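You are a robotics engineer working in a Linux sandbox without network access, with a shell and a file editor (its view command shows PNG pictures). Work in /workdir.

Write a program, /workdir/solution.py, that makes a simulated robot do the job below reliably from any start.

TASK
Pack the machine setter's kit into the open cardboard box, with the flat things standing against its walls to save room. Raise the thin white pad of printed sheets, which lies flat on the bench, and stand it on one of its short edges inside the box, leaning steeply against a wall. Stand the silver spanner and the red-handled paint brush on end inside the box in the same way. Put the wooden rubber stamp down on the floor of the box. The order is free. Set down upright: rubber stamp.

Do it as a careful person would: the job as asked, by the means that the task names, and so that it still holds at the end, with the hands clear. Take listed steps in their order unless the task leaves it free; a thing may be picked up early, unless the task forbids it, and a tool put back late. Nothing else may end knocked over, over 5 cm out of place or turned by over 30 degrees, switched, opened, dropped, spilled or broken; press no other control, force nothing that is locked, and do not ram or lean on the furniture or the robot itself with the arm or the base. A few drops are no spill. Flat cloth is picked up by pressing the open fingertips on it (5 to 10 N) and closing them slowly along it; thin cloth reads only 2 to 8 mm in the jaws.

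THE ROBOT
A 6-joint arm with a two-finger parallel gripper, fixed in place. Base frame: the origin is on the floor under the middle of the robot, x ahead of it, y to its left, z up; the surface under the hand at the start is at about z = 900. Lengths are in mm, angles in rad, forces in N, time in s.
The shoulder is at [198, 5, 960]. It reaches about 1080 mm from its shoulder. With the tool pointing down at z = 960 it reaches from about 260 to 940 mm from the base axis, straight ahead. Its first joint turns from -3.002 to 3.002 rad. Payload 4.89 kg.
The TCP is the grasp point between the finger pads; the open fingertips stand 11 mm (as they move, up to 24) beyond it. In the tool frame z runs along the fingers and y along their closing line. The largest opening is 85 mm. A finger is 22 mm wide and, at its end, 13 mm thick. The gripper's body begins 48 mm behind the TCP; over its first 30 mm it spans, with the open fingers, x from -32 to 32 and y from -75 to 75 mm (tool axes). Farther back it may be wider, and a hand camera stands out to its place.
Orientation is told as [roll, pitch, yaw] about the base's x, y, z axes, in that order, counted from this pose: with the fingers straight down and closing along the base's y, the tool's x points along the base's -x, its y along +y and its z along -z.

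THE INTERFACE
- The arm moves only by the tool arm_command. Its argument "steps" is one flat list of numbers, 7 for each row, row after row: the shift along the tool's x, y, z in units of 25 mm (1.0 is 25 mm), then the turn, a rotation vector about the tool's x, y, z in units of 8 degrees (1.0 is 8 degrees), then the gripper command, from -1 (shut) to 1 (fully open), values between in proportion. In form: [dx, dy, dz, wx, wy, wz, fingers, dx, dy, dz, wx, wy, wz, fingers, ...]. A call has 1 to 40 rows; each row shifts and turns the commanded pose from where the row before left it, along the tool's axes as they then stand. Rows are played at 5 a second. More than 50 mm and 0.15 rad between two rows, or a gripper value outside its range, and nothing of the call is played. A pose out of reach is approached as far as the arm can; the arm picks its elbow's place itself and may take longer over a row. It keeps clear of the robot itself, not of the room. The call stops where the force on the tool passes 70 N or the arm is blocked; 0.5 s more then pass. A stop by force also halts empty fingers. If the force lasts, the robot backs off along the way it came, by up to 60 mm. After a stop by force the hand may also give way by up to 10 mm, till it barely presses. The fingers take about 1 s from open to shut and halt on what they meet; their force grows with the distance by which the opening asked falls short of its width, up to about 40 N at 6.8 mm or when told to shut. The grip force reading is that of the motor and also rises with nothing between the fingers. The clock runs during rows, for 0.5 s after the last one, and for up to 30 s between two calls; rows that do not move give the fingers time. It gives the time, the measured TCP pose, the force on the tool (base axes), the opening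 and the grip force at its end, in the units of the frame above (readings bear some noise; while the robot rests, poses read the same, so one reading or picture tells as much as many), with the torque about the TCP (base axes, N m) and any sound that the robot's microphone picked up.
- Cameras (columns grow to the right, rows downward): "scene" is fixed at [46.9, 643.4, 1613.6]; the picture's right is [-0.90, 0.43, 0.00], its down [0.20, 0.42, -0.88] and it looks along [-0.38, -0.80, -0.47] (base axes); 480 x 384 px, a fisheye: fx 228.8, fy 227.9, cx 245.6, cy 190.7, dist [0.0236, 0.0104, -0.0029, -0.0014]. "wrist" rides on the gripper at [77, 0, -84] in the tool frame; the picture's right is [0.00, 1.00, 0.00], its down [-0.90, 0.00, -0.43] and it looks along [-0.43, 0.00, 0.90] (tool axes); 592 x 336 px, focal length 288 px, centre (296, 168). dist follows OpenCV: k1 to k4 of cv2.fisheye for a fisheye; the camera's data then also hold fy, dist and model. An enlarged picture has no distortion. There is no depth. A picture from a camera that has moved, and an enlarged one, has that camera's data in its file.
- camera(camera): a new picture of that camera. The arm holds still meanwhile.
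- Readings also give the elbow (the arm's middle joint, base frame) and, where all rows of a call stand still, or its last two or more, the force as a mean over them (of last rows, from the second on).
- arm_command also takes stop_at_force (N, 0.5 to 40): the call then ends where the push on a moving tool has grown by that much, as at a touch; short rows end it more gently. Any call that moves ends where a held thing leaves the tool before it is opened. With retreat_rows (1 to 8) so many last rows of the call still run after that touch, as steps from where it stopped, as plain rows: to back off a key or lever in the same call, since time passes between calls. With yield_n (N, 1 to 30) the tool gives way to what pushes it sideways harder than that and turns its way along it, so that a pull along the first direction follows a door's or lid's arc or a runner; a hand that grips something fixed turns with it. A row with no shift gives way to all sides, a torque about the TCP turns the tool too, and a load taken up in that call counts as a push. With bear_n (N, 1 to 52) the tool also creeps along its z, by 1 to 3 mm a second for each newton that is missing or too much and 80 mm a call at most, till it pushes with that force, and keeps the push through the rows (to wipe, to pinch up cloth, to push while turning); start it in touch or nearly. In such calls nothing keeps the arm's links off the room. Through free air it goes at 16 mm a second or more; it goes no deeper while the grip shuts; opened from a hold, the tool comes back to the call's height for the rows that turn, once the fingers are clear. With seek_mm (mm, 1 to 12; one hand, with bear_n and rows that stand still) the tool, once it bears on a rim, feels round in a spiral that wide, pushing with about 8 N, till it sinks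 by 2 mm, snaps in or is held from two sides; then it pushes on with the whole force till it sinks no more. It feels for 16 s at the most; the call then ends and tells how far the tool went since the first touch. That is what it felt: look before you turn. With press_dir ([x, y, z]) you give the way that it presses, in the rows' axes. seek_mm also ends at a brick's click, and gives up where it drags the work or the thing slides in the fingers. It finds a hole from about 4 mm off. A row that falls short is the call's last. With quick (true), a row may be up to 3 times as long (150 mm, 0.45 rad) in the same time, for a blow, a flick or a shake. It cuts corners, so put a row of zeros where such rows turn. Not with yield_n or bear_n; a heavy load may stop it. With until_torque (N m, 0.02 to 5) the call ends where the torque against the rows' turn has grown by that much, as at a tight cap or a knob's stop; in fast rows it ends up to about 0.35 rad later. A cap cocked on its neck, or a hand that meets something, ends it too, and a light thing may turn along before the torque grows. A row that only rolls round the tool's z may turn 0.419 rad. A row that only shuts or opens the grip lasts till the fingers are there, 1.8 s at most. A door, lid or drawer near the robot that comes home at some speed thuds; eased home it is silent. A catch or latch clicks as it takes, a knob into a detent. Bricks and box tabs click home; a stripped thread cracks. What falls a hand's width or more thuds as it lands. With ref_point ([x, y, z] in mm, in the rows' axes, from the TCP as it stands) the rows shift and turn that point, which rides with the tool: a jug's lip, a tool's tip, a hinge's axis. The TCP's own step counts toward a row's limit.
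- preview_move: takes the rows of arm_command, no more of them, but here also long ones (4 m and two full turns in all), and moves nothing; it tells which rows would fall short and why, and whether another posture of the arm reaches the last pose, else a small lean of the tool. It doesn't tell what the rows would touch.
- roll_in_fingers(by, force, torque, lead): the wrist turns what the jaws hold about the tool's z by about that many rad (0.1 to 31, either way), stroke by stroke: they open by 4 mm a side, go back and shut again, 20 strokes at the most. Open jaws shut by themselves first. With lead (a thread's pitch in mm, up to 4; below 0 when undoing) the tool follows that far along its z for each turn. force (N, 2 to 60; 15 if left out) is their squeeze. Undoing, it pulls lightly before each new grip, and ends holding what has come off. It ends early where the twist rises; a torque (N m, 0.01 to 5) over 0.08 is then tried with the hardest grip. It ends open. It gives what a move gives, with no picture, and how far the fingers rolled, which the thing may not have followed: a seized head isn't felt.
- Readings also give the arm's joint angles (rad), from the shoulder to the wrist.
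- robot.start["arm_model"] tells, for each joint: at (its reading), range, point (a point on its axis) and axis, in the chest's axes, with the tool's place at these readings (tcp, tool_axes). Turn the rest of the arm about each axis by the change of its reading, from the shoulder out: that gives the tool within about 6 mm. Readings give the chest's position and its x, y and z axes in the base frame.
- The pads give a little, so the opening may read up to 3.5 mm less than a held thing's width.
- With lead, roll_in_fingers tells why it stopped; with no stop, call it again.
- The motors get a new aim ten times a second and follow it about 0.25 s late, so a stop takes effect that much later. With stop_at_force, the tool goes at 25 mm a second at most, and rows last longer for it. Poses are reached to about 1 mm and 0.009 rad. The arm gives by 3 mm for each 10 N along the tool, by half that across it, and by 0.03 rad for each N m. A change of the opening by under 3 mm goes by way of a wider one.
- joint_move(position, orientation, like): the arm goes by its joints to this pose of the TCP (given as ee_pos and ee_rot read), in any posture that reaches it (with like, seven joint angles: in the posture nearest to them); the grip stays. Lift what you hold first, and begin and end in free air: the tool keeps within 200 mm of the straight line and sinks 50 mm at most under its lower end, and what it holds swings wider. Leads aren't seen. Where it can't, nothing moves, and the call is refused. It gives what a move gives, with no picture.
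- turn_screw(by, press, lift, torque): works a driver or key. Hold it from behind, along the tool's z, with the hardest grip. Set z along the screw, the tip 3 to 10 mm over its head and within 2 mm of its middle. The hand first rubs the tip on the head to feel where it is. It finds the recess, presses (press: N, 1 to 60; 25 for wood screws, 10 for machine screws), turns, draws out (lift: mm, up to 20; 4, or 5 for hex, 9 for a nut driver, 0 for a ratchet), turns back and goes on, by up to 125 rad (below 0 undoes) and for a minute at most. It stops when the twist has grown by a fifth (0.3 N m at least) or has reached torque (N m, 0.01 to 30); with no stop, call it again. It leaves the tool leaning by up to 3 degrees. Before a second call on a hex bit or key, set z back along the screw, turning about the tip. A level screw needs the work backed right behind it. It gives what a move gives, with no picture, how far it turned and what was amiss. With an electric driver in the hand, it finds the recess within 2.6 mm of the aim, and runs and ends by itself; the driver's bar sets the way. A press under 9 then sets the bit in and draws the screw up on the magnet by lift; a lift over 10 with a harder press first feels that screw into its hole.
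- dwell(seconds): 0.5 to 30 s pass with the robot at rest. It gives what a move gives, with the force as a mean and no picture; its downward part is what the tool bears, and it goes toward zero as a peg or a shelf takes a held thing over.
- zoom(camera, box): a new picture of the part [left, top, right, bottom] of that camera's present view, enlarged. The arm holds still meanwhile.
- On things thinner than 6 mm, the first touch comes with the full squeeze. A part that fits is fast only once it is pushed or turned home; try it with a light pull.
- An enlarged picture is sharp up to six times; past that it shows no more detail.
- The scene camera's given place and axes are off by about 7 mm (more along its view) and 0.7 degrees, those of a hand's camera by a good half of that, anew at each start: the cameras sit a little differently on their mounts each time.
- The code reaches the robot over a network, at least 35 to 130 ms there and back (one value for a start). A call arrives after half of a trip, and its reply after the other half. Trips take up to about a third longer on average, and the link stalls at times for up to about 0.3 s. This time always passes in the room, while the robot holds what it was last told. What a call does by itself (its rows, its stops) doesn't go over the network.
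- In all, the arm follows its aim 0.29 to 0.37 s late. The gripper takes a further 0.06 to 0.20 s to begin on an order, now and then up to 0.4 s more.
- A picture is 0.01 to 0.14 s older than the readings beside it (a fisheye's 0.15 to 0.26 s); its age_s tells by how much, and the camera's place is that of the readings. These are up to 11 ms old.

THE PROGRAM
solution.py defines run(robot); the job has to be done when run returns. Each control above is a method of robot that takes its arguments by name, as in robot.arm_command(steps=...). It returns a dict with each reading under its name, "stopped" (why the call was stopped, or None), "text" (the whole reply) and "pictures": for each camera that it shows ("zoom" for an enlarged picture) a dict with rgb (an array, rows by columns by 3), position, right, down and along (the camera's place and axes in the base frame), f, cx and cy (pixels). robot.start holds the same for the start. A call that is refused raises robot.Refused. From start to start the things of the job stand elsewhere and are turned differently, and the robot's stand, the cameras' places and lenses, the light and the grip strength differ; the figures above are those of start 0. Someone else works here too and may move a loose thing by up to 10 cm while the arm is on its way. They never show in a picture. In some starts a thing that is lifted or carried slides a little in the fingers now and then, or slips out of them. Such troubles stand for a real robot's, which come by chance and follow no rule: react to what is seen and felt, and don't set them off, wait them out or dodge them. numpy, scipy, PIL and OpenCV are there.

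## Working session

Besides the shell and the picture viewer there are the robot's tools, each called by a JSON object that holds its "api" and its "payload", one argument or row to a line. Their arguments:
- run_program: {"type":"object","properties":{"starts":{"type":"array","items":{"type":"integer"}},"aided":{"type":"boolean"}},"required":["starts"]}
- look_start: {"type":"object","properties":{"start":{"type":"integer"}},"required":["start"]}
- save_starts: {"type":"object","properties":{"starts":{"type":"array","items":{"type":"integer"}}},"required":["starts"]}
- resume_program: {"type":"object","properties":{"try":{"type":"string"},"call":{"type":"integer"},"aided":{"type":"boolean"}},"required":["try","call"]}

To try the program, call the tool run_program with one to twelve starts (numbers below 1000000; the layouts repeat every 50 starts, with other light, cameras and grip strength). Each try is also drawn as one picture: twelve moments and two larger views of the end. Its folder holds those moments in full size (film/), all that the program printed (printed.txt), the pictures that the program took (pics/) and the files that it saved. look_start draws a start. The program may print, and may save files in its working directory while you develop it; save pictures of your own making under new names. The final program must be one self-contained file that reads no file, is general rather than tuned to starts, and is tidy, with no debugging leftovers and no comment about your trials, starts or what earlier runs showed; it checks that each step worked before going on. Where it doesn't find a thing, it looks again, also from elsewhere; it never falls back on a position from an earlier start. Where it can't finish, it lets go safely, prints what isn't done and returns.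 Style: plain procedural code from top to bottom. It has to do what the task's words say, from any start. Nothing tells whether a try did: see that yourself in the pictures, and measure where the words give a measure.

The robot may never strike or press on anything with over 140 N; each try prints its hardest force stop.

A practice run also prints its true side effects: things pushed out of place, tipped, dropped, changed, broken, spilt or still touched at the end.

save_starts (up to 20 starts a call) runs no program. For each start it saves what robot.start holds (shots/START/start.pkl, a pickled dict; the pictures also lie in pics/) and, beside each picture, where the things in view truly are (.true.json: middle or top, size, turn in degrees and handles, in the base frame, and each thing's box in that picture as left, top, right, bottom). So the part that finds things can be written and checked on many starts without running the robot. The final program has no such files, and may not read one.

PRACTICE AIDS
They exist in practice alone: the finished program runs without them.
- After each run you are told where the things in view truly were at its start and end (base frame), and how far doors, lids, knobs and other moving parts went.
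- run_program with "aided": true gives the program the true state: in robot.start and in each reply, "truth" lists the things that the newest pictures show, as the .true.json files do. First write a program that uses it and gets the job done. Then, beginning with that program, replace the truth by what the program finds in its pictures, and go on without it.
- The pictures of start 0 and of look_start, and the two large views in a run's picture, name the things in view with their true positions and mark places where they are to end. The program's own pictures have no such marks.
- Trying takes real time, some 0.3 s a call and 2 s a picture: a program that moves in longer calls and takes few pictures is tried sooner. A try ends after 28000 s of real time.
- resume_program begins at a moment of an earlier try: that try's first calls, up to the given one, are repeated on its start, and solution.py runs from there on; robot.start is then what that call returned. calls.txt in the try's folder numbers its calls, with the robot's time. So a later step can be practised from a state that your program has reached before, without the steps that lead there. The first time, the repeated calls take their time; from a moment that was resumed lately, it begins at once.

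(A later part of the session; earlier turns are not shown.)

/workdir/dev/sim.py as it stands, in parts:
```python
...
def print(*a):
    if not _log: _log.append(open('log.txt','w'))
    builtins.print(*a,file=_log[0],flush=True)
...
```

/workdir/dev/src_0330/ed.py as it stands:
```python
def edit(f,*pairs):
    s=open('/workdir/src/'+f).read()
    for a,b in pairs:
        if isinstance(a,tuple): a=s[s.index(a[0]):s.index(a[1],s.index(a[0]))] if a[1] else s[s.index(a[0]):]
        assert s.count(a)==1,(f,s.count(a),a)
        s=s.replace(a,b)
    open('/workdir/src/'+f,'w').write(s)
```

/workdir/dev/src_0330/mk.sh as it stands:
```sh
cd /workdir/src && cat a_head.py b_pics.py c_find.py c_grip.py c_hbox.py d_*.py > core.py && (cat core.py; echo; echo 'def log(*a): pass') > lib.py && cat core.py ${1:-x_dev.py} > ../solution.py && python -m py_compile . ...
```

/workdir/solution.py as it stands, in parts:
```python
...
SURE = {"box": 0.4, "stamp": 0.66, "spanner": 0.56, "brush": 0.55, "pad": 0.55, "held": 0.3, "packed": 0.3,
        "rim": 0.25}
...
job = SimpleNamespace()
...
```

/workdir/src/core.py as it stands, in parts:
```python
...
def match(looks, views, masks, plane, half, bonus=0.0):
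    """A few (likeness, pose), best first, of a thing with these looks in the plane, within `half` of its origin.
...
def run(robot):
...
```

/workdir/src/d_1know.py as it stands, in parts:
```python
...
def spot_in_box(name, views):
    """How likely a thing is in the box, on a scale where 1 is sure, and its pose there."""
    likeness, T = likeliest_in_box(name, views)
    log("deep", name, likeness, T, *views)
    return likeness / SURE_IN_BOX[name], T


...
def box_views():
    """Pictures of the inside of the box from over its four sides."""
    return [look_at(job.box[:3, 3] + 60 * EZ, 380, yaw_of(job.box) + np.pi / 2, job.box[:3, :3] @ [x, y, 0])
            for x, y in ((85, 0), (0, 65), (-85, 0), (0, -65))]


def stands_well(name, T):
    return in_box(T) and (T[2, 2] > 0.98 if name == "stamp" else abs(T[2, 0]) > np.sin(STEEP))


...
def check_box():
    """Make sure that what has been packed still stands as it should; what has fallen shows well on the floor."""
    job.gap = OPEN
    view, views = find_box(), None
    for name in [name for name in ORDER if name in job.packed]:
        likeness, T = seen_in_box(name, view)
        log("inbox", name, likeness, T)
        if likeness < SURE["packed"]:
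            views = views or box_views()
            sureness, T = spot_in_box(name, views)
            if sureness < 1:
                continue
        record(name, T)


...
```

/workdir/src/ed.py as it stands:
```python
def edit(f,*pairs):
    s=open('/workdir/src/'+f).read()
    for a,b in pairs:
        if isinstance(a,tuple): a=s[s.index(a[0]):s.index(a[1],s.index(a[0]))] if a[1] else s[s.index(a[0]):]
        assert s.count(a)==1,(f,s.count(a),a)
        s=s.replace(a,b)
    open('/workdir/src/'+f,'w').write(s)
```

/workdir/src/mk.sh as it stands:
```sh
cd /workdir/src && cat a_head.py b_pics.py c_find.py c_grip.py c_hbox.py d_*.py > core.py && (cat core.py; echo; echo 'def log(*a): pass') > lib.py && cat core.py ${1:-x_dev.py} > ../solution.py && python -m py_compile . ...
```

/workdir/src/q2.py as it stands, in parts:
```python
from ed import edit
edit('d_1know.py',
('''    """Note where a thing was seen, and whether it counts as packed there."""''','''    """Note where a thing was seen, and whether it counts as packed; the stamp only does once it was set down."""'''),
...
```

```bash
cd /workdir/src; python st.py 042; mkdir -p /workdir/dev/src_042; cp *.py *.sh /workdir/dev/src_042/
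```

```text
042_start207 374.6 st:ta br:ta pa:sl pa:pi sp:ta  pad: 105 906 1050 spanner: 76 905 1076 brush: 76 905 1123 stamp: 0 906 984
042_start208 651.2 st:ta st:sh st:ta br:ta pa:sl pa:pi sp:sh sp:ta sp:sh  pad: 107 906 1049 spanner: 75 905 1076 brush: 75 904 1121 stamp: 0 906 984
     95.7 call41 STOP the held thing left the tool rows 5 p [392.2, -563.1, 1028.1] w 0.0 held stamp since 4.4
     95.7 call41 SLIP stamp [ 2.1 -0.1 19.8] -> [ 94.6 -29.1 107.5] w 0.0 tilt 110 since 4.4 z 1028.1
     95.7 setback stamp the stamp slipped out of the fingers call41
     280.3 call119 SLIP brush [46.1  1.9 65.1] -> [38.5  2.6 71.1] w 30.2 tilt 82 since 15.1 z 1323.6
     280.3 grip 0.81 [ 7.9 -1.9 -4.3  1. ] 23.92 pic42 inhand [38.5  2.6 71.1] model [47.   2.4 67.1] tilt 82 model 76
     439.6 call174 SLIP spanner [ 2.3 -0.7 21.3] -> [ 5.2 -1.4 23.8] w 13.5 tilt 2 since 14.5 z 927.8
     479.4 call188 SLIP spanner [25.2 -0.6 57.9] -> [21.5 -0.4 61.7] w 12.4 tilt 82 since 17.6 z 1276.3
     479.4 grip 0.69 [ 7.2  0.8  1.9 -0.4] 18.29 pic56 inhand [21.5 -0.4 61.7] model [24.  -0.7 56.2] tilt 82 model 76
     508.9 inbox spanner 0.39 [545.4 -186.1 986.3 y94.0] err [-6.6 13.1] -13.0 tilt 75 my 65 dz -5 pic60
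     572.3 spot spanner 0.33 [334.2 -155.3 904.5 y-117.0] err [ 82.  207.2] 137.0 tilt 75 pic66
     580.5 spot spanner 0.40 [318.6 -281.9 904.5 y90.0] err [-35.4 257.1] -16.0 tilt 75 pic67
     587.6 spot spanner 0.43 [954.4 -59.0 904.5 y-89.7] err [   3.7 -415.5] 164.3 tilt 75 pic68
     593.9 spot spanner 0.28 [727.2 38.3 904.5 y-145.7] err [ 159.8 -223.9] 108.3 tilt 75 pic69
     632.6 spot spanner 0.40 [727.4 590.8 904.5 y-178.0] err [ 690.8 -376.4] 76.0 tilt 75 pic85
     651.2 spot spanner 0.47 [932.9 544.7 904.5 y-3.6] err [ 589.9 -561.3] -109.6 tilt 75 pic86
042_start209 480.4 st:sh st:ta br:sh br:ta pa:sl pa:pi sp:sh sp:ta  pad: 106 906 1050 brush: 76 905 1123 stamp: 0 906 984 spanner: 75 905 1076
     231.9 shut 31.00 26.98
042_start210 404.0 st:ta br:ta pa:sl pa:pi sp:sh sp:ta  pad: 106 906 1050 spanner: 74 905 1075 brush: 78 905 1124 stamp: 0 906 984
     165.2 call61 SLIP brush [47.5 -0.4 54.9] -> [43.2  0.6 53.8] w 28.5 tilt 55 since 16.2 z 1291.5
     167.6 call62 SLIP brush [43.2  0.6 53.8] -> [39.8  0.5 52.5] w 27.7 tilt 78 since 18.6 z 1316.7
     167.6 grip 0.64 [ -1.   -1.3 -12.4   0. ] 15.51 pic22 inhand [39.8  0.5 52.5] model [50.9 -0.7 57.2] tilt 78 model 76
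     175.9 call66 SLIP brush [39.6  1.  52.1] -> [33.8  0.6 49.3] w 26.2 tilt 79 since 26.9 z 1205.2
     175.9 grip 0.61 [ 3.4  0.6 -5.9 -1.1] 13.31 pic24 inhand [33.8  0.6 49.3] model [41.2  1.1 49.4] tilt 79 model 76
     263.5 call95 SLIP pad [ 1.3 -0.1 73.6] -> [ 1.6  0.5 83. ] w 6.0 tilt 98 since 14.2 z 1277.3
     275.3 floor True 9.03
     320.9 call113 STOP the held thing left the tool rows 10 p [522.3, 689.2, 1031.4] w 0.1 held spanner since 9.6
     320.9 call113 SLIP spanner [-12.5   1.   20.2] -> [-33.9   3.2 122.8] w 0.1 tilt 1 since 9.6 z 1031.4
     320.9 setback spanner the spanner slipped out of the fingers call113
     367.4 call127 SLIP spanner [21.9 -0.9 55.8] -> [18.9 -0.6 58. ] w 12.9 tilt 80 since 17.0 z 1276.0
     368.5 grip 0.67 [ 6.   0.6 -0.9  0.2] 14.95 pic37 inhand [18.9 -0.3 58. ] model [23.4  0.1 55.8] tilt 82 model 76
     386.4 call134 SLIP spanner [18.8 -1.  58.1] -> [25.8 -0.9 68.6] w 0.1 tilt 72 since 36.0 z 1062.2
     386.4 setback spanner the spanner slipped out of the fingers call134
042_start211 406.8 st:ta br:ta pa:sl pa:sl pa:pi sp:ta  pad: 105 906 1050 spanner: 75 905 1076 brush: 75 904 1122 stamp: 0 906 984
     34.0 spot box 0.49 [487.9 -513.5 1100.0 y48.9] err [1.7 0.3] -0.1 tilt None pic13
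042_start212 422.6 st:ta br:sh br:ta pa:sl pa:pi sp:sh sp:ta  pad: 107 906 1049 brush: 73 904 1120 stamp: 0 906 984 spanner: 77 906 1077
     198.0 grip 0.81 [ 2.8  1.1  2.  -0.5] 9.31 pic23 inhand [50.3 -1.7 69.5] model [49.4 -2.4 68. ] tilt 76 model 76
     422.6 inbox spanner 0.35 [561.3 -45.5 991.3 y-96.6] err [-5.3 -1.7] 3.4 tilt 77 my 75 dz 0 pic40
042_start213 365.9 st:ta br:ta pa:sl pa:sl pa:pi sp:ta  pad: 107 906 1049 spanner: 78 906 1077 brush: 76 905 1122 stamp: 0 906 984
     150.6 grip 0.67 [ 3.9  0.4 -1.8  0. ] 11.76 pic21 inhand [49.6  0.6 57.3] model [52.2  0.1 58.6] tilt 0 model 0
     160.3 call61 SLIP brush [49.6  0.6 57.3] -> [41.1 -0.5 59. ] w 28.7 tilt 77 since 12.9 z 1320.9
     160.3 grip 0.73 [ 2.  -0.5 -8.4  0.3] 12.46 pic22 inhand [41.1 -0.5 59. ] model [48.1 -0.4 61. ] tilt 77 model 76
     279.0 call106 SLIP pad [-0.6  0.  73. ] -> [ 7.3  0.6 79.6] w 5.8 tilt 98 since 18.3 z 1277.9
     290.7 floor True 10.03
     365.9 inbox spanner 0.37 [623.2 61.2 992.3 y-101.2] err [1.6 1.4] -2.2 tilt 78 my 78 dz 1 pic41
042_start214 374.7 st:ta br:ta pa:sl pa:sl pa:pi sp:ta  pad: 107 906 1049 spanner: 76 906 1076 brush: 75 905 1122 stamp: 0 906 984
     219.2 spot pad 0.31 [589.3 -111.6 903.0 y-36.2] err [-24.9 -23.3] -160.2 tilt 0 pic26
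     374.7 inbox spanner 0.35 [375.9 -433.2 991.6 y131.4] err [2.8 0.4] -0.6 tilt 76 my 76 dz 1 pic40
042_start215 571.5 st:ta br:ta br:ta br:ta pa:sl pa:pi sp:sh sp:ta sp:sh sp:ta  pad: 76 906 1051 spanner: 78 906 1077 brush: 83 905 1126 stamp: 0 906 984
     155.9 shut 0.00 27.34
     181.7 call69 STOP the held thing left the tool rows 5 p [769.7, 142.0, 993.7] w 0.0 held brush since 3.4
     181.7 call69 SLIP brush [47.   3.1 65.3] -> [ -1.3   3.7 113.7] w 0.0 tilt 0 since 3.4 z 993.7
     181.7 setback brush the brush slipped out of the fingers call69
     214.8 call83 SLIP brush [47.   2.3 66.4] -> [37.5  3.5 74.1] w 31.0 tilt 85 since 14.0 z 1316.5
     214.8 grip 0.89 [ 9.5 -2.6 -2.6 -1.4] 29.10 pic26 inhand [37.5  3.5 74.1] model [47.1  0.1 65.7] tilt 85 model 76
     221.4 call87 STOP the held thing left the tool rows 21 p [401.5, -458.3, 1252.6] w 0.3 held brush since 20.6
     221.4 call87 SLIP brush [37.6  3.4 73.7] -> [ 85.1   1.  221.3] w 0.3 tilt 83 since 20.6 z 1252.6
     221.4 setback brush the brush slipped out of the fingers call87
     316.5 call118 SLIP pad [ 1.4 -0.3 75.3] -> [ 0.4 -0.3 88.9] w 6.0 tilt 82 since 14.5 z 1281.1
     325.3 call120 SLIP pad [ 0.4 -0.3 88.9] -> [ 0.7 -1.  93.1] w 6.0 tilt 97 since 23.3 z 1098.3
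     327.8 floor True 18.53
     373.8 call136 STOP the held thing left the tool rows 16 p [871.0, 96.2, 1032.9] w 0.0 held spanner since 11.7
     373.8 call136 SLIP spanner [13.7 -0.  27.4] -> [-12.2  -0.4 130. ] w 0.0 tilt 1 since 11.7 z 1032.9
     373.8 setback spanner the spanner slipped out of the fingers call136
     419.1 call150 STOP the held thing left the tool rows 40 p [547.8, -211.4, 1234.0] w 0.0 held spanner since 17.6
     419.1 call150 SLIP spanner [22.8 -0.2 56.8] -> [2.650e+01 3.000e-01 3.471e+02] w 0.0 tilt 1 since 17.6 z 1234.0
     419.1 setback spanner the spanner slipped out of the fingers call150
     424.0 spot spanner 0.39 [373.5 -97.7 904.5 y56.4] err [ 249.6 -189.4] -135.6 tilt 1 pic43
     571.5 inbox spanner 0.33 [526.6 -482.8 992.4 y136.5] err [-0.2  0.9] -2.5 tilt 78 my 79 dz 0 pic56
042_start216 353.5 st:ta br:ta pa:sl pa:pi sp:ta  pad: 106 906 1050 spanner: 76 906 1076 brush: 74 904 1120 stamp: 0 906 984
     353.5 inbox spanner 0.37 [324.1 -510.9 992.2 y42.7] err [ 0.9 -0.7] -1.3 tilt 76 my 78 dz 1 pic38
042_start217 538.8 st:No bo:sh st:sh st:ta br:sh br:ta pa:sl pa:pi sp:ta  pad: 107 906 1049 brush: 72 904 1119 spanner: 76 905 1076 stamp: 0 906 984
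     330.2 grip 0.75 [ 4.   0.3  2.3 -0.2] 12.07 pic25 inhand [46.6 -0.8 66.1] model [46.   0.7 64.3] tilt 77 model 76
042_start218 466.3 st:ta br:sh br:ta pa:sl pa:sl pa:pi sp:sh sp:ta  pad: 106 906 1050 spanner: 76 906 1076 brush: 76 905 1122 stamp: 0 906 984
     466.3 inbox spanner 0.37 [560.4 -246.0 987.3 y77.4] err [-6.6 11.2] -9.6 tilt 76 my 67 dz -4 pic43
```

```bash
cd /workdir/src; awk '$1>=479' /workdir/runs/042_start208/log.txt | grep -v -E "OTHER|spot box| rim " | cut -c1-170; cat c_grip.py
```

```text
 479.4 call188 SLIP spanner [25.2 -0.6 57.9] -> [21.5 -0.4 61.7] w 12.4 tilt 82 since 17.6 z 1276.3
 479.4 over pic56 inhand [21.5 -0.4 61.7] model [24.  -0.7 56.2] tilt 82 model 76 call189
 479.4 grip 0.69 [ 7.2  0.8  1.9 -0.4] 18.29 pic56 inhand [21.5 -0.4 61.7] model [24.  -0.7 56.2] tilt 82 model 76
 483.8 over pic57 inhand [21.2  0.2 61.5] model [21.  -0.2 61.1] tilt 75 model 76 call191
 488.8 grip 0.68 [ 0.   0.5 -0.1 -0. ] 0.69 pic58 inhand [21.  -0.3 61.9] model [21.  -0.2 61.1] tilt 75 model 76
 499.2 floor True -0.12
 499.2 grip 0.65 [-0.1  0.5 -0.4 -0.4] 1.02 pic59 inhand [21.5 -0.8 61.3] model [20.9 -0.2 61. ] tilt 75 model 76
 508.9 inbox stamp 0.70 [532.0 -108.6 945.0 y21.3] err [-1.1 -0.1] -0.7 tilt 0 my 1 dz -0 pic60
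 508.9 inbox brush 0.72 [625.2 -74.2 1013.8 y-161.6] err [-0.8  1.5] 0.4 tilt 75 my 74 dz 1 pic60
 508.9 inbox pad 0.81 [425.0 -141.1 977.7 y18.8] err [-5.4 -0.4] 0.8 tilt 107 my 73 dz -0 pic60
 508.9 inbox spanner 0.39 [545.4 -186.1 986.3 y94.0] err [-6.6 13.1] -13.0 tilt 75 my 65 dz -5 pic60
 508.9 move spanner shift call201
 527.8 miss False 60.73 [0.4, 0.2, 0.2]
 535.0 inbox stamp 0.68 [532.4 -109.1 945.0 y22.1] err [-1.  -0.8] 0.1 tilt 0 my 1 dz -0 pic61
 535.0 inbox brush 0.70 [625.5 -74.8 1013.8 y-162.0] err [-1.2  1.2] 0.0 tilt 75 my 74 dz 1 pic61
 535.0 inbox pad 0.82 [426.0 -140.7 977.4 y18.6] err [-4.3 -0.4] 0.6 tilt 107 my 72 dz -1 pic61
 546.3 deep spanner 0.46 [556.4 -175.7 990.2 y104.5] pic62 pic63 pic64 pic65 err [ 1.2 -0.8] -1.5 tilt 75 my 75 dz -1 pic65
 572.3 spot spanner 0.33 [334.2 -155.3 904.5 y-117.0] err [ 82.  207.2] 137.0 tilt 75 pic66
 580.5 spot spanner 0.40 [318.6 -281.9 904.5 y90.0] err [-35.4 257.1] -16.0 tilt 75 pic67
 587.6 spot spanner 0.43 [954.4 -59.0 904.5 y-89.7] err [   3.7 -415.5] 164.3 tilt 75 pic68
 593.9 spot spanner 0.28 [727.2 38.3 904.5 y-145.7] err [ 159.8 -223.9] 108.3 tilt 75 pic69
 632.6 spot spanner 0.40 [727.4 590.8 904.5 y-178.0] err [ 690.8 -376.4] 76.0 tilt 75 pic85
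 651.2 spot spanner 0.47 [932.9 544.7 904.5 y-3.6] err [ 589.9 -561.3] -109.6 tilt 75 pic86
 651.2 END {'spanner', 'stamp', 'pad', 'brush'}
 651.2 cpu 180.03
 651.2 TRUE {'pad': (107, [906.0, 1049.0]), 'spanner': (75, [905.0, 1076.0]), 'brush': (75, [904.0, 1121.0]), 'stamp': (0, [906.0, 984.0])}


def box_in_place(views):
    """Whether the box's rim shows where it is thought to be, on each side that the views see from within."""
    rim = shifted(job.box, (RIM_Z - BENCH_Z) * EZ)
    rings = np.array([outline("box", grown, 240) for grown in range(-9, 10, 3)])
    points, normals = placed(rim, rings * [1, 1, 0]), rings[0, :, 2]
    steps, counts = 0, 0
    for view in views:
        spots = pixels(view, points)
        x, y = (rings[0, :, :2] - within(rim, view.pose[:3, 3])[:2]).T
        seen = (sample(np.float32(beside_held(view)), spots).min(0) > 0.99) & (x * np.cos(normals) + y * np.sin(normals) > 15)
        wood = sample(warmth(blur(log_colour(view), 0.7)), spots)
        steps, counts = steps + (wood[:-2] - wood[2:]) * seen, counts + seen
    sides = [side for side in np.round(normals / (np.pi / 2)) % 4 == np.arange(4)[:, None] if counts[side].sum() > 8]
    contrasts = [steps[:, side].sum(1).max() / counts[side].sum() for side in sides]
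    log("rim", np.array(contrasts) * 100)
    return min(contrasts, default=0) > SURE["rim"]


def close_looks(name, rest=np.eye(3)):
    """What a thing looks like from near: rows of x, y, direction, trait, weight and z; the stamp may be tipped by `rest`."""
    def circle(x, radius, span=3.0, middle=np.pi):
        angles = middle + np.linspace(-span, span, 20)
        return np.column_stack([x + radius * np.cos(angles), radius * np.sin(angles), angles])

    rim = outline(name.split()[0], -0.5 * (name == "brush"), 120)
    if name.startswith("spanner"):
        notch = placed(flat_pose(74, 0, 105 * DEG, 15 * DEG), block(range(-1, 12, 2), (-6.5, 6.5), [0]))
        cues = [("edge", 0.25, rim[np.abs(rim[:, 0] + 3) < 58], 0.5), ("edge", 0.35, circle(74, 14.3, 2.5, 195 * DEG), 1.5),
                ("edge", 0.1, notch, 1), ("edge", 0.05, circle(74.5, 6.2, 1.0, 195 * DEG), 2),
                ("edge", 0.15, circle(-76.5, 10.5), 3), ("edge", 0.2, circle(-76.5, 7.3), 2)]
        if name == "spanner back":
            return probe_rows(cues) * [1, -1, -1, 1, 1.15, 1]
        for weight, xs in ((0.15, range(41, 49)), (0.15, range(-27, 13, 2)), (-0.25, [*range(16, 37, 2), 52, 54, 56]),
                           (-0.05, range(-45, -31, 2))):
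            cues += [(trait, weight, block(xs, (-1.5, 1.5), [0]), 1.5) for trait in ("edge", "busy")]
    elif name == "brush":
        handle = (rim[:, 0] > -100) & (rim[:, 0] < 12)
        across = np.arange(-18, 19, 4)
        cues = [("edge", 0.35, rim[rim[:, 0] > -100], 1.5), ("edge", 0.15, circle(-96.5, 13, 1.3), 10),
                ("edge", 0.1, block([14], across, [0]), 8.5), ("edge", 0.1, block([52.5], across, [0]), 7),
                ("edge", 0.15, circle(-100.5, 3.4), 9),
                ("red", 0.25, outline(name, -2.5, 120)[handle], 1.5), ("red", -0.25, outline(name, 1.5, 120)[handle], 1.5),
                ("red", 0.1, block([11.5], across, [0]), 8.5), ("red", -0.1, block([16.5], across, [0]), 8.5)]
    elif name.startswith("pad"):
        cues = [("edge", 1.0, rim, 3)]
    else:
        corners, knob = block((-31, 31), (-16, 16), (-36, -22)) @ rest.T, KNOB_Z * rest[:, 2]
        top = corners[np.argsort(corners[:, 2])[4:]]
        rim[:, :2] = rim[:, :2] * np.ptp(top[:, :2], axis=0) / SIZE[name][:2] + top[:, :2].mean(0)
        cues = [("edge", 0.6, rim[np.linalg.norm(rim[:, :2] - knob[:2], axis=1) > 21], top[:, 2].mean()),
                ("edge", 0.4, circle(0, KNOB_RADIUS) + knob * [1, 1, 0], knob[2])]
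        if rest[2, 2] < 0.5:
            way = np.arctan2(knob[1], knob[0])
            neck = [(x, side * np.interp(x, [-6, 16], [8, 15]), way + side * (1.57 + 0.3 * (x > -6)))
                    for x, side in product(range(-18, 17, 4), (-1, 1))]
            cues[1:] = [("edge", 0.15, circle(0, KNOB_RADIUS, 1.6, way) + knob * [1, 1, 0], knob[2]),
                        ("edge", 0.25, neck @ turn(EZ, way).T, 0)]
        if rest[2, 2] < -0.1:
            cues += [("red", 0.03, [point * [1, 1, 0]], point[2]) for point in block((-22, -8, 6), (-8, 8), [-39]) @ rest.T]
    return probe_rows(cues)


def close_maps(view, mask, boxed=False):
    """Maps of the first five TRAITS in a view, and two of edge direction.

    In the box, fine edges count more than shading, and warm and pale are measured against the cardboard.
    """
    colour = blur(log_colour(view), 0.6)
    grey = colour.mean(2, keepdims=True)
    traits = traits_of(colour - grey + 3.5 * (grey - blur(grey, 2.0)[..., None]) if boxed else colour, 0)
    if boxed:
        tint = colour[..., 0] - colour[..., 2]
        tint -= np.median(tint[mask > 0])
        traits[2:4] = ramp(tint, 0.04, 0.13) * ramp(colour[..., 0] - colour[..., 1], 0.48, 0.38), ramp(-tint, 0.04, 0.14)
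    return np.dstack(traits[[0, 1, 2, 3, 4, -2, -1]]) * mask[..., None]


def close_likeness(looks, view, maps, poses):
    """How well a thing that has these looks fits the maps of a view, for each of these poses."""
    points = looks[:, [0, 1, 5]]
    ahead = points + np.column_stack([-np.sin(looks[:, 2]), np.cos(looks[:, 2]), 0 * looks[:, 2]])
    spots = pixels(view, placed(poses, points))
    u, v = np.moveaxis(unit(pixels(view, placed(poses, ahead)) - spots), -1, 0)
    values = sample(maps, spots)
    values[..., 5] = values[..., 5] * (v * v - u * u) - values[..., 6] * 2 * u * v + 0.25 * (1 - values[..., 0])
    return values[:, np.arange(len(looks)), np.minimum(looks[:, 3], 5).astype(int)] @ looks[:, 4]


def faces(name):
    """The looks that a thing can have: the pad and the spanner look different from behind."""
    return (name, name + " back") if name in ("pad", "spanner") else (name,)


def fit_close(name, view, poses_for, grids, costs):
    """The likeliest (likeness, numbers) for a thing, among the poses that poses_for makes of rows of numbers.

    grids holds the values to try for each number, and costs how much less likely a unit of it is.
    """
    looks, maps = [close_looks(face) for face in faces(name)], close_maps(view, view.free)

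    def likeness(numbers):
        poses = poses_for(numbers)
        return np.max([close_likeness(face, view, maps, poses) for face in looks], 0) - np.abs(numbers) @ costs

    steps = np.array([grid[1] - grid[0] for grid in grids])
    trials = np.array(list(product(*grids)))
    scores = np.concatenate([likeness(part) for part in np.array_split(trials, len(trials) // 1000 + 1)])
    fits = [climb(lambda x: likeness(x[None] * steps)[0], trial / steps, 0.7) * steps for trial in trials[np.argsort(-scores)[:6]]]
    return likeliest((likeness(fit[None])[0], fit) for fit in fits)


def closer_look(view, guesses):
    """Close fits (likeness, pose) of the spanner near these guesses, either way round."""
    grids = [np.arange(-14, 15, 2), np.arange(-3, 4, 1.5), np.arange(-2, 3)]
    distinct = [T for k, T in enumerate(guesses) if all(np.linalg.norm(T[:3, 3] - other[:3, 3]) > 15 for other in guesses[:k])]
    for T, flip in product(distinct, (0, np.pi)):
        def poses(numbers):
            return T @ flat_pose(0, 0, 0, flip) @ pose(numbers * [1, 1, 0], turn(EZ, numbers[:, 2] * DEG))
        likeness, numbers = fit_close("spanner", view, poses, grids, np.zeros(3))
        yield likeness - 0.06, poses(numbers[None])[0]


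def grip_seen(view, doubt):
    """How the spanner or the brush now sits in the fingers, in which it can pivot and slide: (likeness, grip)."""
    pivot = pose(within(job.grip, [0, 0, tip_z(job.width) - 4]) * EX)
    centred = pose(job.grip[:3, 3] * [1, 0, 1], tool_axes(job.grip[:3, 2] * [1, 0, 1], job.grip[:3, 1] * EY))

    def grips(numbers):
        pitch, yaw, along, aside = numbers.T
        swing = pose(np.zeros(3), turn(EY, pitch * DEG) @ turn(EZ, yaw * DEG))
        return centred @ pivot @ swing @ pose(np.outer(along, EX) + np.outer(aside, EY)) @ np.linalg.inv(pivot)

    grids = [np.arange(-10, 37, 2), np.arange(-3, 4, 1.5), np.arange(-15, 31, 3), np.arange(-1, 2)]
    costs = doubt * np.array([0.002, 0.003, 0.001, 0.01])
    likeness, numbers = fit_close(job.held, view, lambda numbers: view.tool @ grips(numbers), grids, costs)
    job.dbg = numbers
    return likeness, grips(numbers[None])[0]


def seen_in_box(name, view):
    """How a packed thing stands, near where it was left: (likeness, pose)."""
    rest = job.things[name]
    foot = rest[:3, 3] - SIZE[name][0] / 2 * rest[2, 0] * rest[:3, 0]

    def poses(numbers):
        x, y, yaw, lean = numbers.T
        swing = turn(EZ, yaw * DEG) @ turn(rest[:3, 1], lean * DEG)
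        return pose(foot + np.outer(x, EX) + np.outer(y, EY), swing) @ shifted(rest, -foot)

    grids = [np.arange(-15, 16, 2.5), np.arange(-15, 16, 2.5), np.arange(-6, 7, 6), np.arange(-6, 7, 2)]
    likeness, numbers = fit_close(name, view, poses, grids, [0.002, 0.002, 0.003, 0.003])
    job.dbg = numbers
    return likeness, poses(numbers[None])[0]
```

```bash
cd /workdir/src; python - <<'E'
from ed import edit
edit('d_1know.py',
('''        if likeness < SURE["packed"]:
            views = views or box_views()
            sureness, T = spot_in_box(name, views)
            if sureness < 1:
''','''        if likeness < SURE["packed"] or not stands_well(name, T):
            views = views or box_views()
            sureness, T = spot_in_box(name, views)
            if sureness < (0.8 if np.linalg.norm(T[:3, 3] - job.things[name][:3, 3]) < 30 else 1):
'''))
E
sh mk.sh; cd /workdir/runs; for r in $(ls | cut -c1-3 | sort -u | tail -22); do n=$(ls -d ${r}_* | wc -l); inj=$(grep -l "def inject" ${r}_*/solution.py 2>/dev/null | wc -l); echo "$r n=$n inj=$inj $(grep -h 'slipped out' ${r}_*/log.txt 2>/dev/null | awk '{print $3}' | sort | uniq -c | tr '\n' ' ' | tr -s ' ')"; done; grep -h "SLIP pad" 0[2-4]*/log.txt | grep -E " w 0\.[0-9] " | wc -l; grep "SLIP pad" 0[2-4]*/log.txt | grep -E " w 0\.[0-9] " | sed -E 's/ +/ /g; s/log.txt://' | cut -c1-150
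```

```text
021 n=2 inj=0  2 brush 1 pad 1 spanner 
022 n=10 inj=0  1 pad 2 spanner 4 stamp 
023 n=8 inj=0  2 brush 1 spanner 1 stamp 
024 n=1 inj=0 
025 n=1 inj=0 
026 n=1 inj=0 
027 n=5 inj=5  1 stamp 
028 n=3 inj=0  8 brush 2 pad 5 spanner 4 stamp 
029 n=12 inj=0  5 brush 1 free 5 pad 2 spanner 2 stamp 
030 n=1 inj=0 
031 n=1 inj=0 
032 n=1 inj=0 
033 n=12 inj=0  4 brush 3 pad 3 spanner 4 stamp 
034 n=8 inj=8 
035 n=12 inj=0  6 brush 8 pad 3 spanner 3 stamp 
036 n=1 inj=0 
037 n=1 inj=0 
038 n=1 inj=0 
039 n=12 inj=0  5 brush 3 pad 8 spanner 3 stamp 
040 n=1 inj=0 
041 n=12 inj=12  15 brush 7 pad 7 spanner 9 stamp 
042 n=12 inj=0  2 brush 4 spanner 1 stamp 
28
022_start108/ 736.0 call335 SLIP pad [ 0.3 -0.4 75.2] -> [ 98.9 134.4 200. ] w 0.1 tilt 180 since 10.6 z 1151.8
022_start108/ 737.8 call336 SLIP pad [ 98.9 134.4 200. ] -> [123.7 147.2 253.4] w 0.1 tilt 180 since 12.4 z 1212.0
028_start105/3112.1 call996 SLIP pad [ -0.8 -18.8 92. ] -> [ 0.3 -13.9 121.6] w 0.0 tilt 0 since 10.8 z 972.2
028_start105/3612.0 call1158 SLIP pad [-0.1 -1.4 91.8] -> [ -4.5 -44.1 342.2] w 0.1 tilt 0 since 18.5 z 1235.7
028_start105/3613.7 call1159 SLIP pad [ -4.5 -44.1 342.2] -> [ -3.2 -34.5 400.6] w 0.1 tilt 0 since 20.2 z 1294.9
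028_start107/1825.5 call573 SLIP pad [ 1.8 -0. 78. ] -> [ 4. 27.8 191.6] w 0.0 tilt 106 since 20.2 z 1171.6
028_start107/1827.3 call574 SLIP pad [ 4. 27.8 191.6] -> [ 4.2 35.9 250.8] w 0.0 tilt 106 since 22.0 z 1231.4
029_start111/2529.4 call841 SLIP pad [ 0.3 -0.9 80.5] -> [ 55.6 -39.7 388.1] w 0.0 tilt 180 since 10.7 z 1281.9
029_start134/ 510.4 call221 SLIP pad [ 1.1 0.4 74.5] -> [100.1 -79.7 393.4] w 0.3 tilt 0 since 11.5 z 1281.6
029_start134/ 619.8 call275 SLIP pad [ 0.3 -0.4 75. ] -> [ 9.5 -307.4 105.2] w 0.0 tilt 0 since 10.9 z 1225.1
029_start135/ 367.3 call146 SLIP pad [-11.6 -0.9 76.2] -> [-1.000e-01 -1.316e+02 1.765e+02] w 0.0 tilt 0 since 20.5 z 1110.8
029_start135/ 429.9 call168 SLIP pad [ 0.6 0.2 81.9] -> [ 16. 32.6 297.5] w 0.0 tilt 89 since 15.1 z 1279.1
029_start136/ 354.6 call135 SLIP pad [ 2. -0.6 83.2] -> [135.5 17.3 138.3] w 0.0 tilt 0 since 10.5 z 1094.8
033_start137/ 262.8 call91 SLIP pad [ 1.6 -0.9 76.6] -> [-231.3 -66.2 299.5] w 0.1 tilt 180 since 18.0 z 1274.5
033_start137/ 339.3 call112 SLIP pad [-0.3 -0.7 72.7] -> [ -5.5 27.1 298.2] w 0.0 tilt 94 since 22.1 z 1279.1
033_start141/ 287.8 call104 SLIP pad [-0.4 0.2 76.1] -> [ 26.8 -96.9 94.4] w 0.0 tilt 0 since 22.0 z 1034.2
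035_start153/ 467.7 call173 SLIP pad [ 2.4 -0.7 74. ] -> [-117.5 155.1 377.3] w 0.0 tilt 180 since 21.8 z 1267.8
035_start157/ 417.4 call132 SLIP pad [ 1.4 0.3 74.5] -> [-156.2 86.4 355.5] w 0.2 tilt 180 since 28.3 z 1263.3
035_start157/ 534.0 call167 SLIP pad [ 0. -0.2 77. ] -> [125.8 57.3 153.5] w 0.1 tilt 0 since 25.0 z 1108.8
035_start157/ 671.6 call215 SLIP pad [ 0.3 0.7 75.9] -> [1.00e-01 3.31e+01 2.44e+02] w 0.0 tilt 105 since 26.2 z 1224.2
035_start159/ 390.8 call134 SLIP pad [ 1.3 -0.2 76. ] -> [119.8 3.7 76.3] w 0.1 tilt 0 since 24.5 z 1043.4
035_start159/ 473.5 call158 SLIP pad [ 1.9 -0.1 78.1] -> [158. 56.4 213.8] w 0.1 tilt 0 since 21.4 z 1174.8
035_start160/ 863.4 call290 SLIP pad [-1.3 0.2 77.1] -> [ -0.9 25.7 186.8] w 0.1 tilt 106 since 30.0 z 1166.6
039_start168/ 336.2 call119 SLIP pad [-0.4 -0.4 78. ] -> [143.9 32.7 174.5] w 0.3 tilt 0 since 18.7 z 1131.2
039_start171/ 360.1 call115 SLIP pad [-0.2 -0.5 73.4] -> [ 152.8 -107.8 375. ] w 0.0 tilt 0 since 18.3 z 1275.8
039_start173/ 345.0 call111 SLIP pad [ 5. -0.3 76.7] -> [ 23.1 21.8 138.8] w 0.0 tilt 106 since 35.5 z 1116.4
041_start177/ 412.7 call118 SLIP pad [ 1.6 -0.2 77.1] -> [-10.8 -56.9 142. ] w 0.2 tilt 43 since 32.8 z 1103.5
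041_start180/ 538.6 call180 SLIP pad [ 1.4 -0.1 77.8] -> [ 89.2 148.6 200.4] w 0.2 tilt 180 since 23.5 z 1165.1
```

```bash
cd /workdir/src; cat c_find.py; sed -n 1,2p c_grip.py; python -c "import pyflakes" ; python -c "import pycodestyle"
```

```text
# ---------------------------------------------------------------- finding things

def ramp(value, low, high):
    return np.clip((value - low) / (high - low), 0, 1)


def warmth(colour):
    """How much each pixel has the hue of wood or cardboard."""
    red, green, blue = np.moveaxis(colour, -1, 0)
    return ramp(red - blue, 0.17, 0.31) * ramp(red - blue, 0.85, 0.72) * ramp(red - green, 0.48, 0.38)


def traits_of(colour, level):
    """Maps of the TRAITS, and two of edge direction, for a picture laid out in cells."""
    red, green, blue = np.moveaxis(colour, -1, 0)
    grey = colour.mean(2)
    dx, dy = (cv2.Sobel(grey, cv2.CV_32F, *order, scale=1 / 8) for order in ((1, 0), (0, 1)))
    power = blur(dx * dx + dy * dy, 1.0)
    tint = blur(blue - (red + green) / 2, 0.8)
    return np.array([
        np.ones_like(grey),
        ramp(red - green, 0.45, 0.75),
        warmth(colour),
        ramp(cv2.morphologyEx(blur(grey, 1.0), cv2.MORPH_TOPHAT, np.ones((21, 21))), 0.1, 0.6),
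        power / (power + 0.025 ** 2),
        ramp(level - grey, 0.7, 1.1),
        ramp(np.abs(red - blue), 0.25, 0.45),
        ramp(cv2.morphologyEx(tint, cv2.MORPH_TOPHAT, np.ones((9, 9))), 0.03, 0.2),
        ramp(blur(cv2.morphologyEx(grey, cv2.MORPH_BLACKHAT, np.ones((7, 7))), 1.5), 0.015, 0.08),
        ramp(cv2.morphologyEx(blur(grey, 1.0), cv2.MORPH_BLACKHAT, np.ones((21, 21))), 0.05, 0.5),
        blur(dx * dx - dy * dy, 1.0) / (power + 0.025 ** 2),
        blur(2 * dx * dy, 1.0) / (power + 0.025 ** 2)])


def trait_maps(views, plane, half, masks):
    """The traits on a patch of a plane, blended over the views; the last 12 are edges by direction."""
    x, y = np.meshgrid(*(np.arange(-reach, reach + CELL, CELL, np.float32) for reach in half))
    points = placed(plane, np.dstack([x, y, 0 * x]))
    sums = np.zeros((len(TRAITS) + 2,) + x.shape, np.float32)
    for view, mask in zip(views, masks):
        spots = pixels(view, points).astype(np.float32)
        seen = cv2.erode(sample(mask, spots), np.ones((5, 5))) > 0
        if seen.any():
            rows, columns = np.nonzero(seen)
            part = np.s_[max(rows.min() - 8, 0):rows.max() + 8, max(columns.min() - 8, 0):columns.max() + 8]
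            far = np.linalg.norm(points[part] - view.pose[:3, 3], axis=-1)
            colour = blur(log_colour(view), max(0.5, 0.4 * CELL * view.lens[0, 0] / far[seen[part]].min()))
            laid_out = cv2.remap(colour, spots[part], None, cv2.INTER_LINEAR, borderMode=cv2.BORDER_REPLICATE)
            traits = traits_of(laid_out, np.percentile(colour[view.free > 0].mean(1), 80))
            sums[:, part[0], part[1]] += traits * (seen[part] * (1000 / far) ** 4).astype(np.float32)
    maps = sums / np.maximum(sums[0], 1e-6)
    edges = [maps[-2] * np.cos(angle) + maps[-1] * np.sin(angle) for angle in np.arange(12) * np.pi / 6]
    return np.concatenate([maps[:-2], edges]).astype(np.float32)


def outline(name, grown=0.0, count=48):
    """Points (x, y, direction of the normal) round a thing as seen from above."""
    if name in ("spanner", "brush"):
        x = np.linspace(-0.5, 0.5, 60) * SIZE[name][0]
        side = np.column_stack([x, half_width(name, x)])
        corners = np.vstack([side * [1, -1], side[::-1]])
    else:
        half = RIM_HALF if name == "box" else np.array(SIZE[name][:2]) / 2
        corners = np.array([(-1, -1), (1, -1), (1, 1), (-1, 1)]) * half
    corners = np.vstack([corners, corners[0]])
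    legs = np.diff(corners, axis=0)
    way = np.concatenate([[0], np.cumsum(np.linalg.norm(legs, axis=1))])
    stops = (np.arange(count) + 0.5) * way[-1] / count
    leg = unit(legs[np.searchsorted(way, stops) - 1])
    normal = np.column_stack([leg[:, 1], -leg[:, 0]])
    points = np.column_stack([np.interp(stops, way, values) for values in corners.T]) + grown * normal
    return np.column_stack([points, np.arctan2(normal[:, 1], normal[:, 0])])


def probe_rows(cues):
    """One row for each spot of each cue (trait, weight, spots, ...); the spots share their cue's weight."""
    return np.array([(*spot, (*TRAITS, "edge").index(trait), weight / len(spots), *more)
                     for trait, weight, spots, *more in cues for spot in spots])


def looks_of(name):
    """What a thing looks like from above: rows of x, y, direction, trait and weight."""
    def patch(xs, ys):
        return block(xs, ys, [0])

    rim = outline(name.split()[0])
    if name == "pad back":
        card = patch(range(-60, 61, 20), range(-40, 41, 20))
        cues = [("edge", 0.55, rim), ("warm", 0.35, card), ("warm", -0.5, outline("pad", 7)), ("busy", -0.6, card)]
    elif name == "box":
        cues = [("warm", 0.7, outline(name, -3)), ("warm", -0.7, outline(name, 3)), ("warm", 0.3, outline(name, -15)),
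                ("warm", -0.3, outline(name, 15))]
    elif name == "spanner":
        body = patch(range(-60, 61, 10), [0])
        ends = patch([-106, -99, 101, 108], [-5, 0, 5])
        cues = [("edge", 0.5, rim), ("shade", 0.2, body), ("shade", 0.2, patch([-78, -75], [-1.5, 1.5])),
                ("busy", 0.1, patch([64, 72, 80], [-11, 11])), ("busy", -0.5, outline(name, 13)), ("shade", -0.4, ends),
                ("vivid", -0.5, body), ("dark", -0.2, body)]
    elif name == "brush":
        cues = [("edge", 0.3, rim), ("red", 0.4, outline(name, -6)[rim[:, 0] < 9]), ("red", -0.3, outline(name, 6)),
                ("dark", 0.3, patch([59, 82, 104], [-19, 0, 19])), ("dark", -0.3, outline(name, 6)),
                ("red", -0.1, patch([21, 46], [-15, 0, 15])), ("dark", -0.1, patch([21, 46], [-15, 0, 15]))]
    else:
        text = np.vstack([patch([-58, -46, 14, 26], range(-40, 21, 12)), patch(range(-60, 61, 12), [36])])
        blank = np.vstack([patch([-12, -2, 62], range(-40, 21, 12)), patch([48], [-40, -28, 8, 20])])
        cues = [("edge", 0.45, rim), ("spine", 0.2, patch(range(-66, 67, 12), [51])), ("ink", 0.35, text),
                ("ink", -0.35, blank), ("vivid", -0.5, text), ("dark", -0.5, text)]
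    return probe_rows(cues)


def probes_at(looks, yaw):
    """Cell offsets and map numbers of a thing's probes when it is turned by yaw."""
    direction = np.round((looks[:, 2] + yaw) * 12 / np.pi) % 12
    layers = looks[:, 3] + np.where(looks[:, 3] == len(TRAITS), direction, 0)
    return looks[:, :2] @ turn(EZ, yaw)[:2, :2].T / CELL, layers.astype(int)


def match(looks, views, masks, plane, half, bonus=0.0):
    """A few (likeness, pose), best first, of a thing with these looks in the plane, within `half` of its origin.

    A pose close to the plane's own frame is preferred by the bonus.
    """
    border = int(np.linalg.norm(looks[:, :2], axis=1).max() / (2 * CELL)) + 2
    half = (np.ceil(np.array(half) / (2 * CELL)) + border) * 2 * CELL
    maps = trait_maps(views, plane, half, masks)
    coarse = np.array([cv2.pyrDown(layer) for layer in maps])
    height, width = np.array(coarse.shape[1:]) - 2 * border
    best, best_yaw = np.full((height, width), -1, np.float32), np.zeros((height, width))
    for yaw in np.arange(0, 360, 4) * DEG:
        offsets, layers = probes_at(looks, yaw)
        score = np.zeros_like(best)
        for (u, v), layer, weight in zip(np.round(offsets / 2).astype(int) + border, layers, looks[:, 4]):
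            cv2.scaleAdd(coarse[layer, v:v + height, u:u + width], weight, score, score)
        best_yaw[score > best] = yaw
        best = np.maximum(best, score)
    seeds = [np.zeros(3)]
    for _ in range(3):
        v, u = np.unravel_index(best.argmax(), best.shape)
        seeds += [np.array([*((np.array([u, v]) + border) * 2 * CELL - half), 60 * (best_yaw[v, u] - flip)])
                  for flip in (0, np.pi)]
        cv2.circle(best, (int(u), int(v)), 8, -1, -1)

    def probe(x, layers):
        spots = probes_at(looks, x[2] / 60)[0] + (x[:2] + half) / CELL
        return ndimage.map_coordinates(maps, [layers, spots[:, 1], spots[:, 0]], order=1)

    found = []
    for seed in seeds:
        layers = probes_at(looks, seed[2] / 60)[1]
        fit = climb(lambda x: probe(x, layers) @ looks[:, 4], seed, 2.0)
        likeness = probe(fit, layers) @ looks[:, 4] / max(probe(fit, 0 * layers) @ np.maximum(looks[:, 4], 0), 0.6)
        close = np.hypot(*fit[:2]) < 12 and abs(wrap(fit[2] / 60)) < 0.15
        found.append((likeness + bonus * close, likeness, plane @ flat_pose(*fit[:2], 0, fit[2] / 60)))
    return [entry[1:] for entry in sorted(found, key=lambda entry: -entry[0])]


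def likeliest(found):
    return max(found, key=lambda entry: entry[0], default=(0.0, None))


def climb(worth, start, step):
    """The nearest summit of a function."""
    simplex = start + np.vstack([0 * start, step * np.eye(len(start))])
    options = dict(initial_simplex=simplex, xatol=0.05, fatol=1e-4)
    return minimize(lambda x: -worth(x), start, method="Nelder-Mead", options=options).x


STAMP_RESTS = [pose(39 * EZ), pose(16.5 * EZ, turn(EX, 89 * DEG)), pose(22 * EZ, turn(EY, 108 * DEG))]


def stamp_shape(view, T):
    """Mask of the pixels that the stamp would fill."""
    ring = np.array([heading(angle) for angle in np.arange(8) * np.pi / 4])
    knob = [ring * KNOB_RADIUS * np.cos(lift) + (KNOB_Z + KNOB_RADIUS * np.sin(lift)) * EZ
            for lift in np.array([-0.6, 0, 0.6, 1.2])]
    shape = np.zeros(view.free.shape, np.uint8)
    for part in (block((-31, 31), (-16, 16), (-36, -17)), np.vstack([7 * ring - 17 * EZ, 10 * ring + 10 * EZ]), np.vstack(knob)):
        blot(shape, view, placed(T, part), 1)
    return shape


def stamp_likeness(cuts, T):
    """How much more wood the views show within the stamp's outline, but for its label, than just round it."""
    sums = np.zeros(4)
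    for cut in cuts:
        shape = stamp_shape(cut, T)
        ring = cv2.dilate(shape, np.ones((7, 7))) - shape
        side = 16 * np.sign(within(T, cut.pose[:3, 3])[1])
        blot(shape, cut, placed(T, block((-26, 26), [side], (-37, -22))), 0)
        sums += [np.vdot(area, values) for area in (shape, ring) for values in (cut.wood, cut.free)]
    return sums[0] / max(sums[1], 300 * len(cuts)) - sums[2] / max(sums[3], 1)


def cut_out(view, wood, mask, point):
    """The surroundings of a point in a view, at a fixed scale."""
    scale = np.linalg.norm(point - view.pose[:3, 3]) / view.lens[0, 0] / CELL
    warp = np.diag([scale, scale, 1])
    warp[:2, 2] = 55 - scale * pixels(view, point)
    wood, free = (cv2.warpAffine(np.float32(image), warp[:2], (110, 110)) for image in (wood * mask, mask))
    return SimpleNamespace(pose=view.pose, lens=warp @ view.lens, wood=wood, free=free)


def match_stamp(views, masks, allowed):
    """The likeliest (likeness, pose) of the stamp on the bench, at a place that is allowed."""
    woods = [warmth(blur(log_colour(view), 0.7)) for view in views]
    seeds = []
    for view, mask, wood in zip(views, masks, woods):
        blobs = cv2.morphologyEx(np.uint8(wood > 0.5) * mask, cv2.MORPH_OPEN, np.ones((3, 3)))
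        _, _, stats, middles = cv2.connectedComponentsWithStats(blobs)
        for area, point in zip(stats[1:, 4], at_height(view, middles[1:], BENCH_Z + 30)):
            area *= (within(view.pose, point)[2] / view.lens[0, 0]) ** 2
            if 900 < area < 7000 and allowed(point) and all(np.linalg.norm(point - seed) > 15 for seed in seeds):
                seeds.append(point)
    found = []
    for seed in seeds:
        order = np.argsort([np.linalg.norm(view.pose[:3, 3] - seed) for view in views])
        cuts = [cut_out(views[k], woods[k], masks[k], seed) for k in order]
        cuts = [cut for cut in cuts if cut.free[40:70, 40:70].mean() > 0.4][:4]
        rests = STAMP_RESTS + [shifted(STAMP_RESTS[1], 15 * EY)]
        trials = [(stamp_likeness(cuts, flat_pose(*seed[:2], BENCH_Z, yaw) @ rest), yaw, rest)
                  for rest, yaw in product(rests, np.arange(12) * np.pi / 6)]
        for likeness, yaw, rest in sorted(trials, key=lambda trial: -trial[0])[:4]:
            if likeness > 0.25:
                def stand(x):
                    return flat_pose(x[0], x[1], BENCH_Z, x[2] / 25) @ rest
                T = stand(climb(lambda x: stamp_likeness(cuts, stand(x)), np.array([*seed[:2], 25 * yaw]), 5.0))
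                found.append((stamp_likeness(cuts, T), T))
    return likeliest(found)


def beside_box(view):
    """Mask of the pixels that neither the hand nor the box hides."""
    across = np.linspace(-1, 1, 9)
    walls = block(*np.outer(RIM_HALF + 3, across), np.linspace(0, RIM_Z - BENCH_Z, 6))
    flaps = block(*np.outer(BOX_HALF + BOX_SKIRT, across), [95])
    mask = view.free.copy()
    blot(mask, view, placed(job.box, np.vstack([walls, flaps])), 0)
    return mask


def beside_held(view):
    """Mask of the pixels that neither the hand nor what it holds hides."""
    mask = view.free.copy()
    if job.held:
        corners = block(*np.outer(np.array(SIZE[job.held]) / 2 + 6, (-1, 1)))
        blot(mask, view, placed(view.tool @ job.grip, corners), 0)
    return mask

Traceback (most recent call last):
  File "<string>", line 1, in <module>
    import pyflakes
ModuleNotFoundError: No module named 'pyflakes'
Traceback (most recent call last):
  File "<string>", line 1, in <module>
    import pycodestyle
ModuleNotFoundError: No module named 'pycodestyle'
```

```bash
cd /workdir/src; cat > fin.py <<'E'
"""build the final solution.py (no logging) and lint it"""
import re,ast,sys,subprocess,collections
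subprocess.run('sh mk.sh',shell=True,check=True)
L=[l for l in open('core.py').read().split('\n') if not re.match(r'\s*(log\(|job\.dbg)',l)]
s='\n'.join(L).rstrip('\n')+'\n'
out=sys.argv[1] if len(sys.argv)>1 else '../solution.py'
open(out,'w').write(s); t=ast.parse(s); compile(s,out,'exec')
loads=collections.Counter(n.id for n in ast.walk(t) if isinstance(n,ast.Name) and isinstance(n.ctx,ast.Load))
for n in t.body:
    names=[n.name] if isinstance(n,(ast.FunctionDef,ast.ClassDef)) else [x.id for x in ast.walk(n) if isinstance(x,ast.Name) and isinstance(x.ctx,ast.Store)] if isinstance(n,ast.Assign) else [(a.asname or a.name) for a in n.names] if isinstance(n,(ast.Import,ast.ImportFrom)) else []
    for k in names:
        if not loads[k] and k!='run': print('unused',k)
    if isinstance(n,ast.FunctionDef):
        ld={x.id for x in ast.walk(n) if isinstance(x,ast.Name) and isinstance(x.ctx,ast.Load)}
        st={x.id for x in ast.walk(n) if isinstance(x,ast.Name) and isinstance(x.ctx,ast.Store)}|{a.arg for a in ast.walk(n) if isinstance(a,ast.arg)}
        for k in st-ld-{'_'}: print('unused local',n.name,k)
import builtins
defined={x.id for x in ast.walk(t) if isinstance(x,ast.Name) and isinstance(x.ctx,ast.Store)}|{x.name for x in ast.walk(t) if isinstance(x,(ast.FunctionDef,ast.ClassDef,ast.ExceptHandler))}|{a.arg for a in ast.walk(t) if isinstance(a,ast.arg)}|{(a.asname or a.name) for n in t.body if isinstance(n,(ast.Import,ast.ImportFrom)) for a in n.names}|set(dir(builtins))
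print('undefined',set(loads)-defined)
print(len(L),'lines; over 120:',sum(len(l)>120 for l in L),'max',max(map(len,L)))
E
python fin.py /tmp/final.py; awk 'length>120{print FILENAME":"FNR": "length}' a_head.py b_pics.py c_*.py d_*.py | tr '\n' ' '
```

```text
a_head.py:285: 123 a_head.py:459: 124 a_head.py:478: 121 c_find.py:179: 129 c_grip.py:12: 126 c_grip.py:22: 125 c_grip.py:30: 124 c_grip.py:44: 123 c_grip.py:61: 124 c_grip.py:76: 121 c_grip.py:110: 131 c_grip.py:117: 127 c_hbox.py:51: 136 c_hbox.py:55: 126 c_hbox.py:65: 125 c_hbox.py:77: 123 c_hbox.py:79: 124 c_hbox.py:86: 127 d_1know.py:99: 128 d_2plan.py:41: 127 d_2plan.py:289: 124 d_2plan.py:326: 122 d_2plan.py:379: 128 d_2plan.py:407: 129 d_2plan.py:420: 121 d_2plan.py:427: 131 d_2plan.py:438: 130 d_2plan.py:440: 125 d_2plan.py:524: 125 d_2plan.py:532: 131 d_3act.py:39: 130 d_3act.py:277: 126 d_3act.py:308: 129 d_3act.py:325: 135 Traceback (most recent call last):
  File "/workdir/src/fin.py", line 7, in <module>
    open(out,'w').write(s); t=ast.parse(s); compile(s,out,'exec')
                              ~~~~~~~~~^^^
    return compile(source, filename, mode, flags,
                   _feature_version=feature_version, optimize=optimize)
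  File "<unknown>", line 2340
    if job.held:
IndentationError: expected an indented block after 'except' statement on line 2339
```

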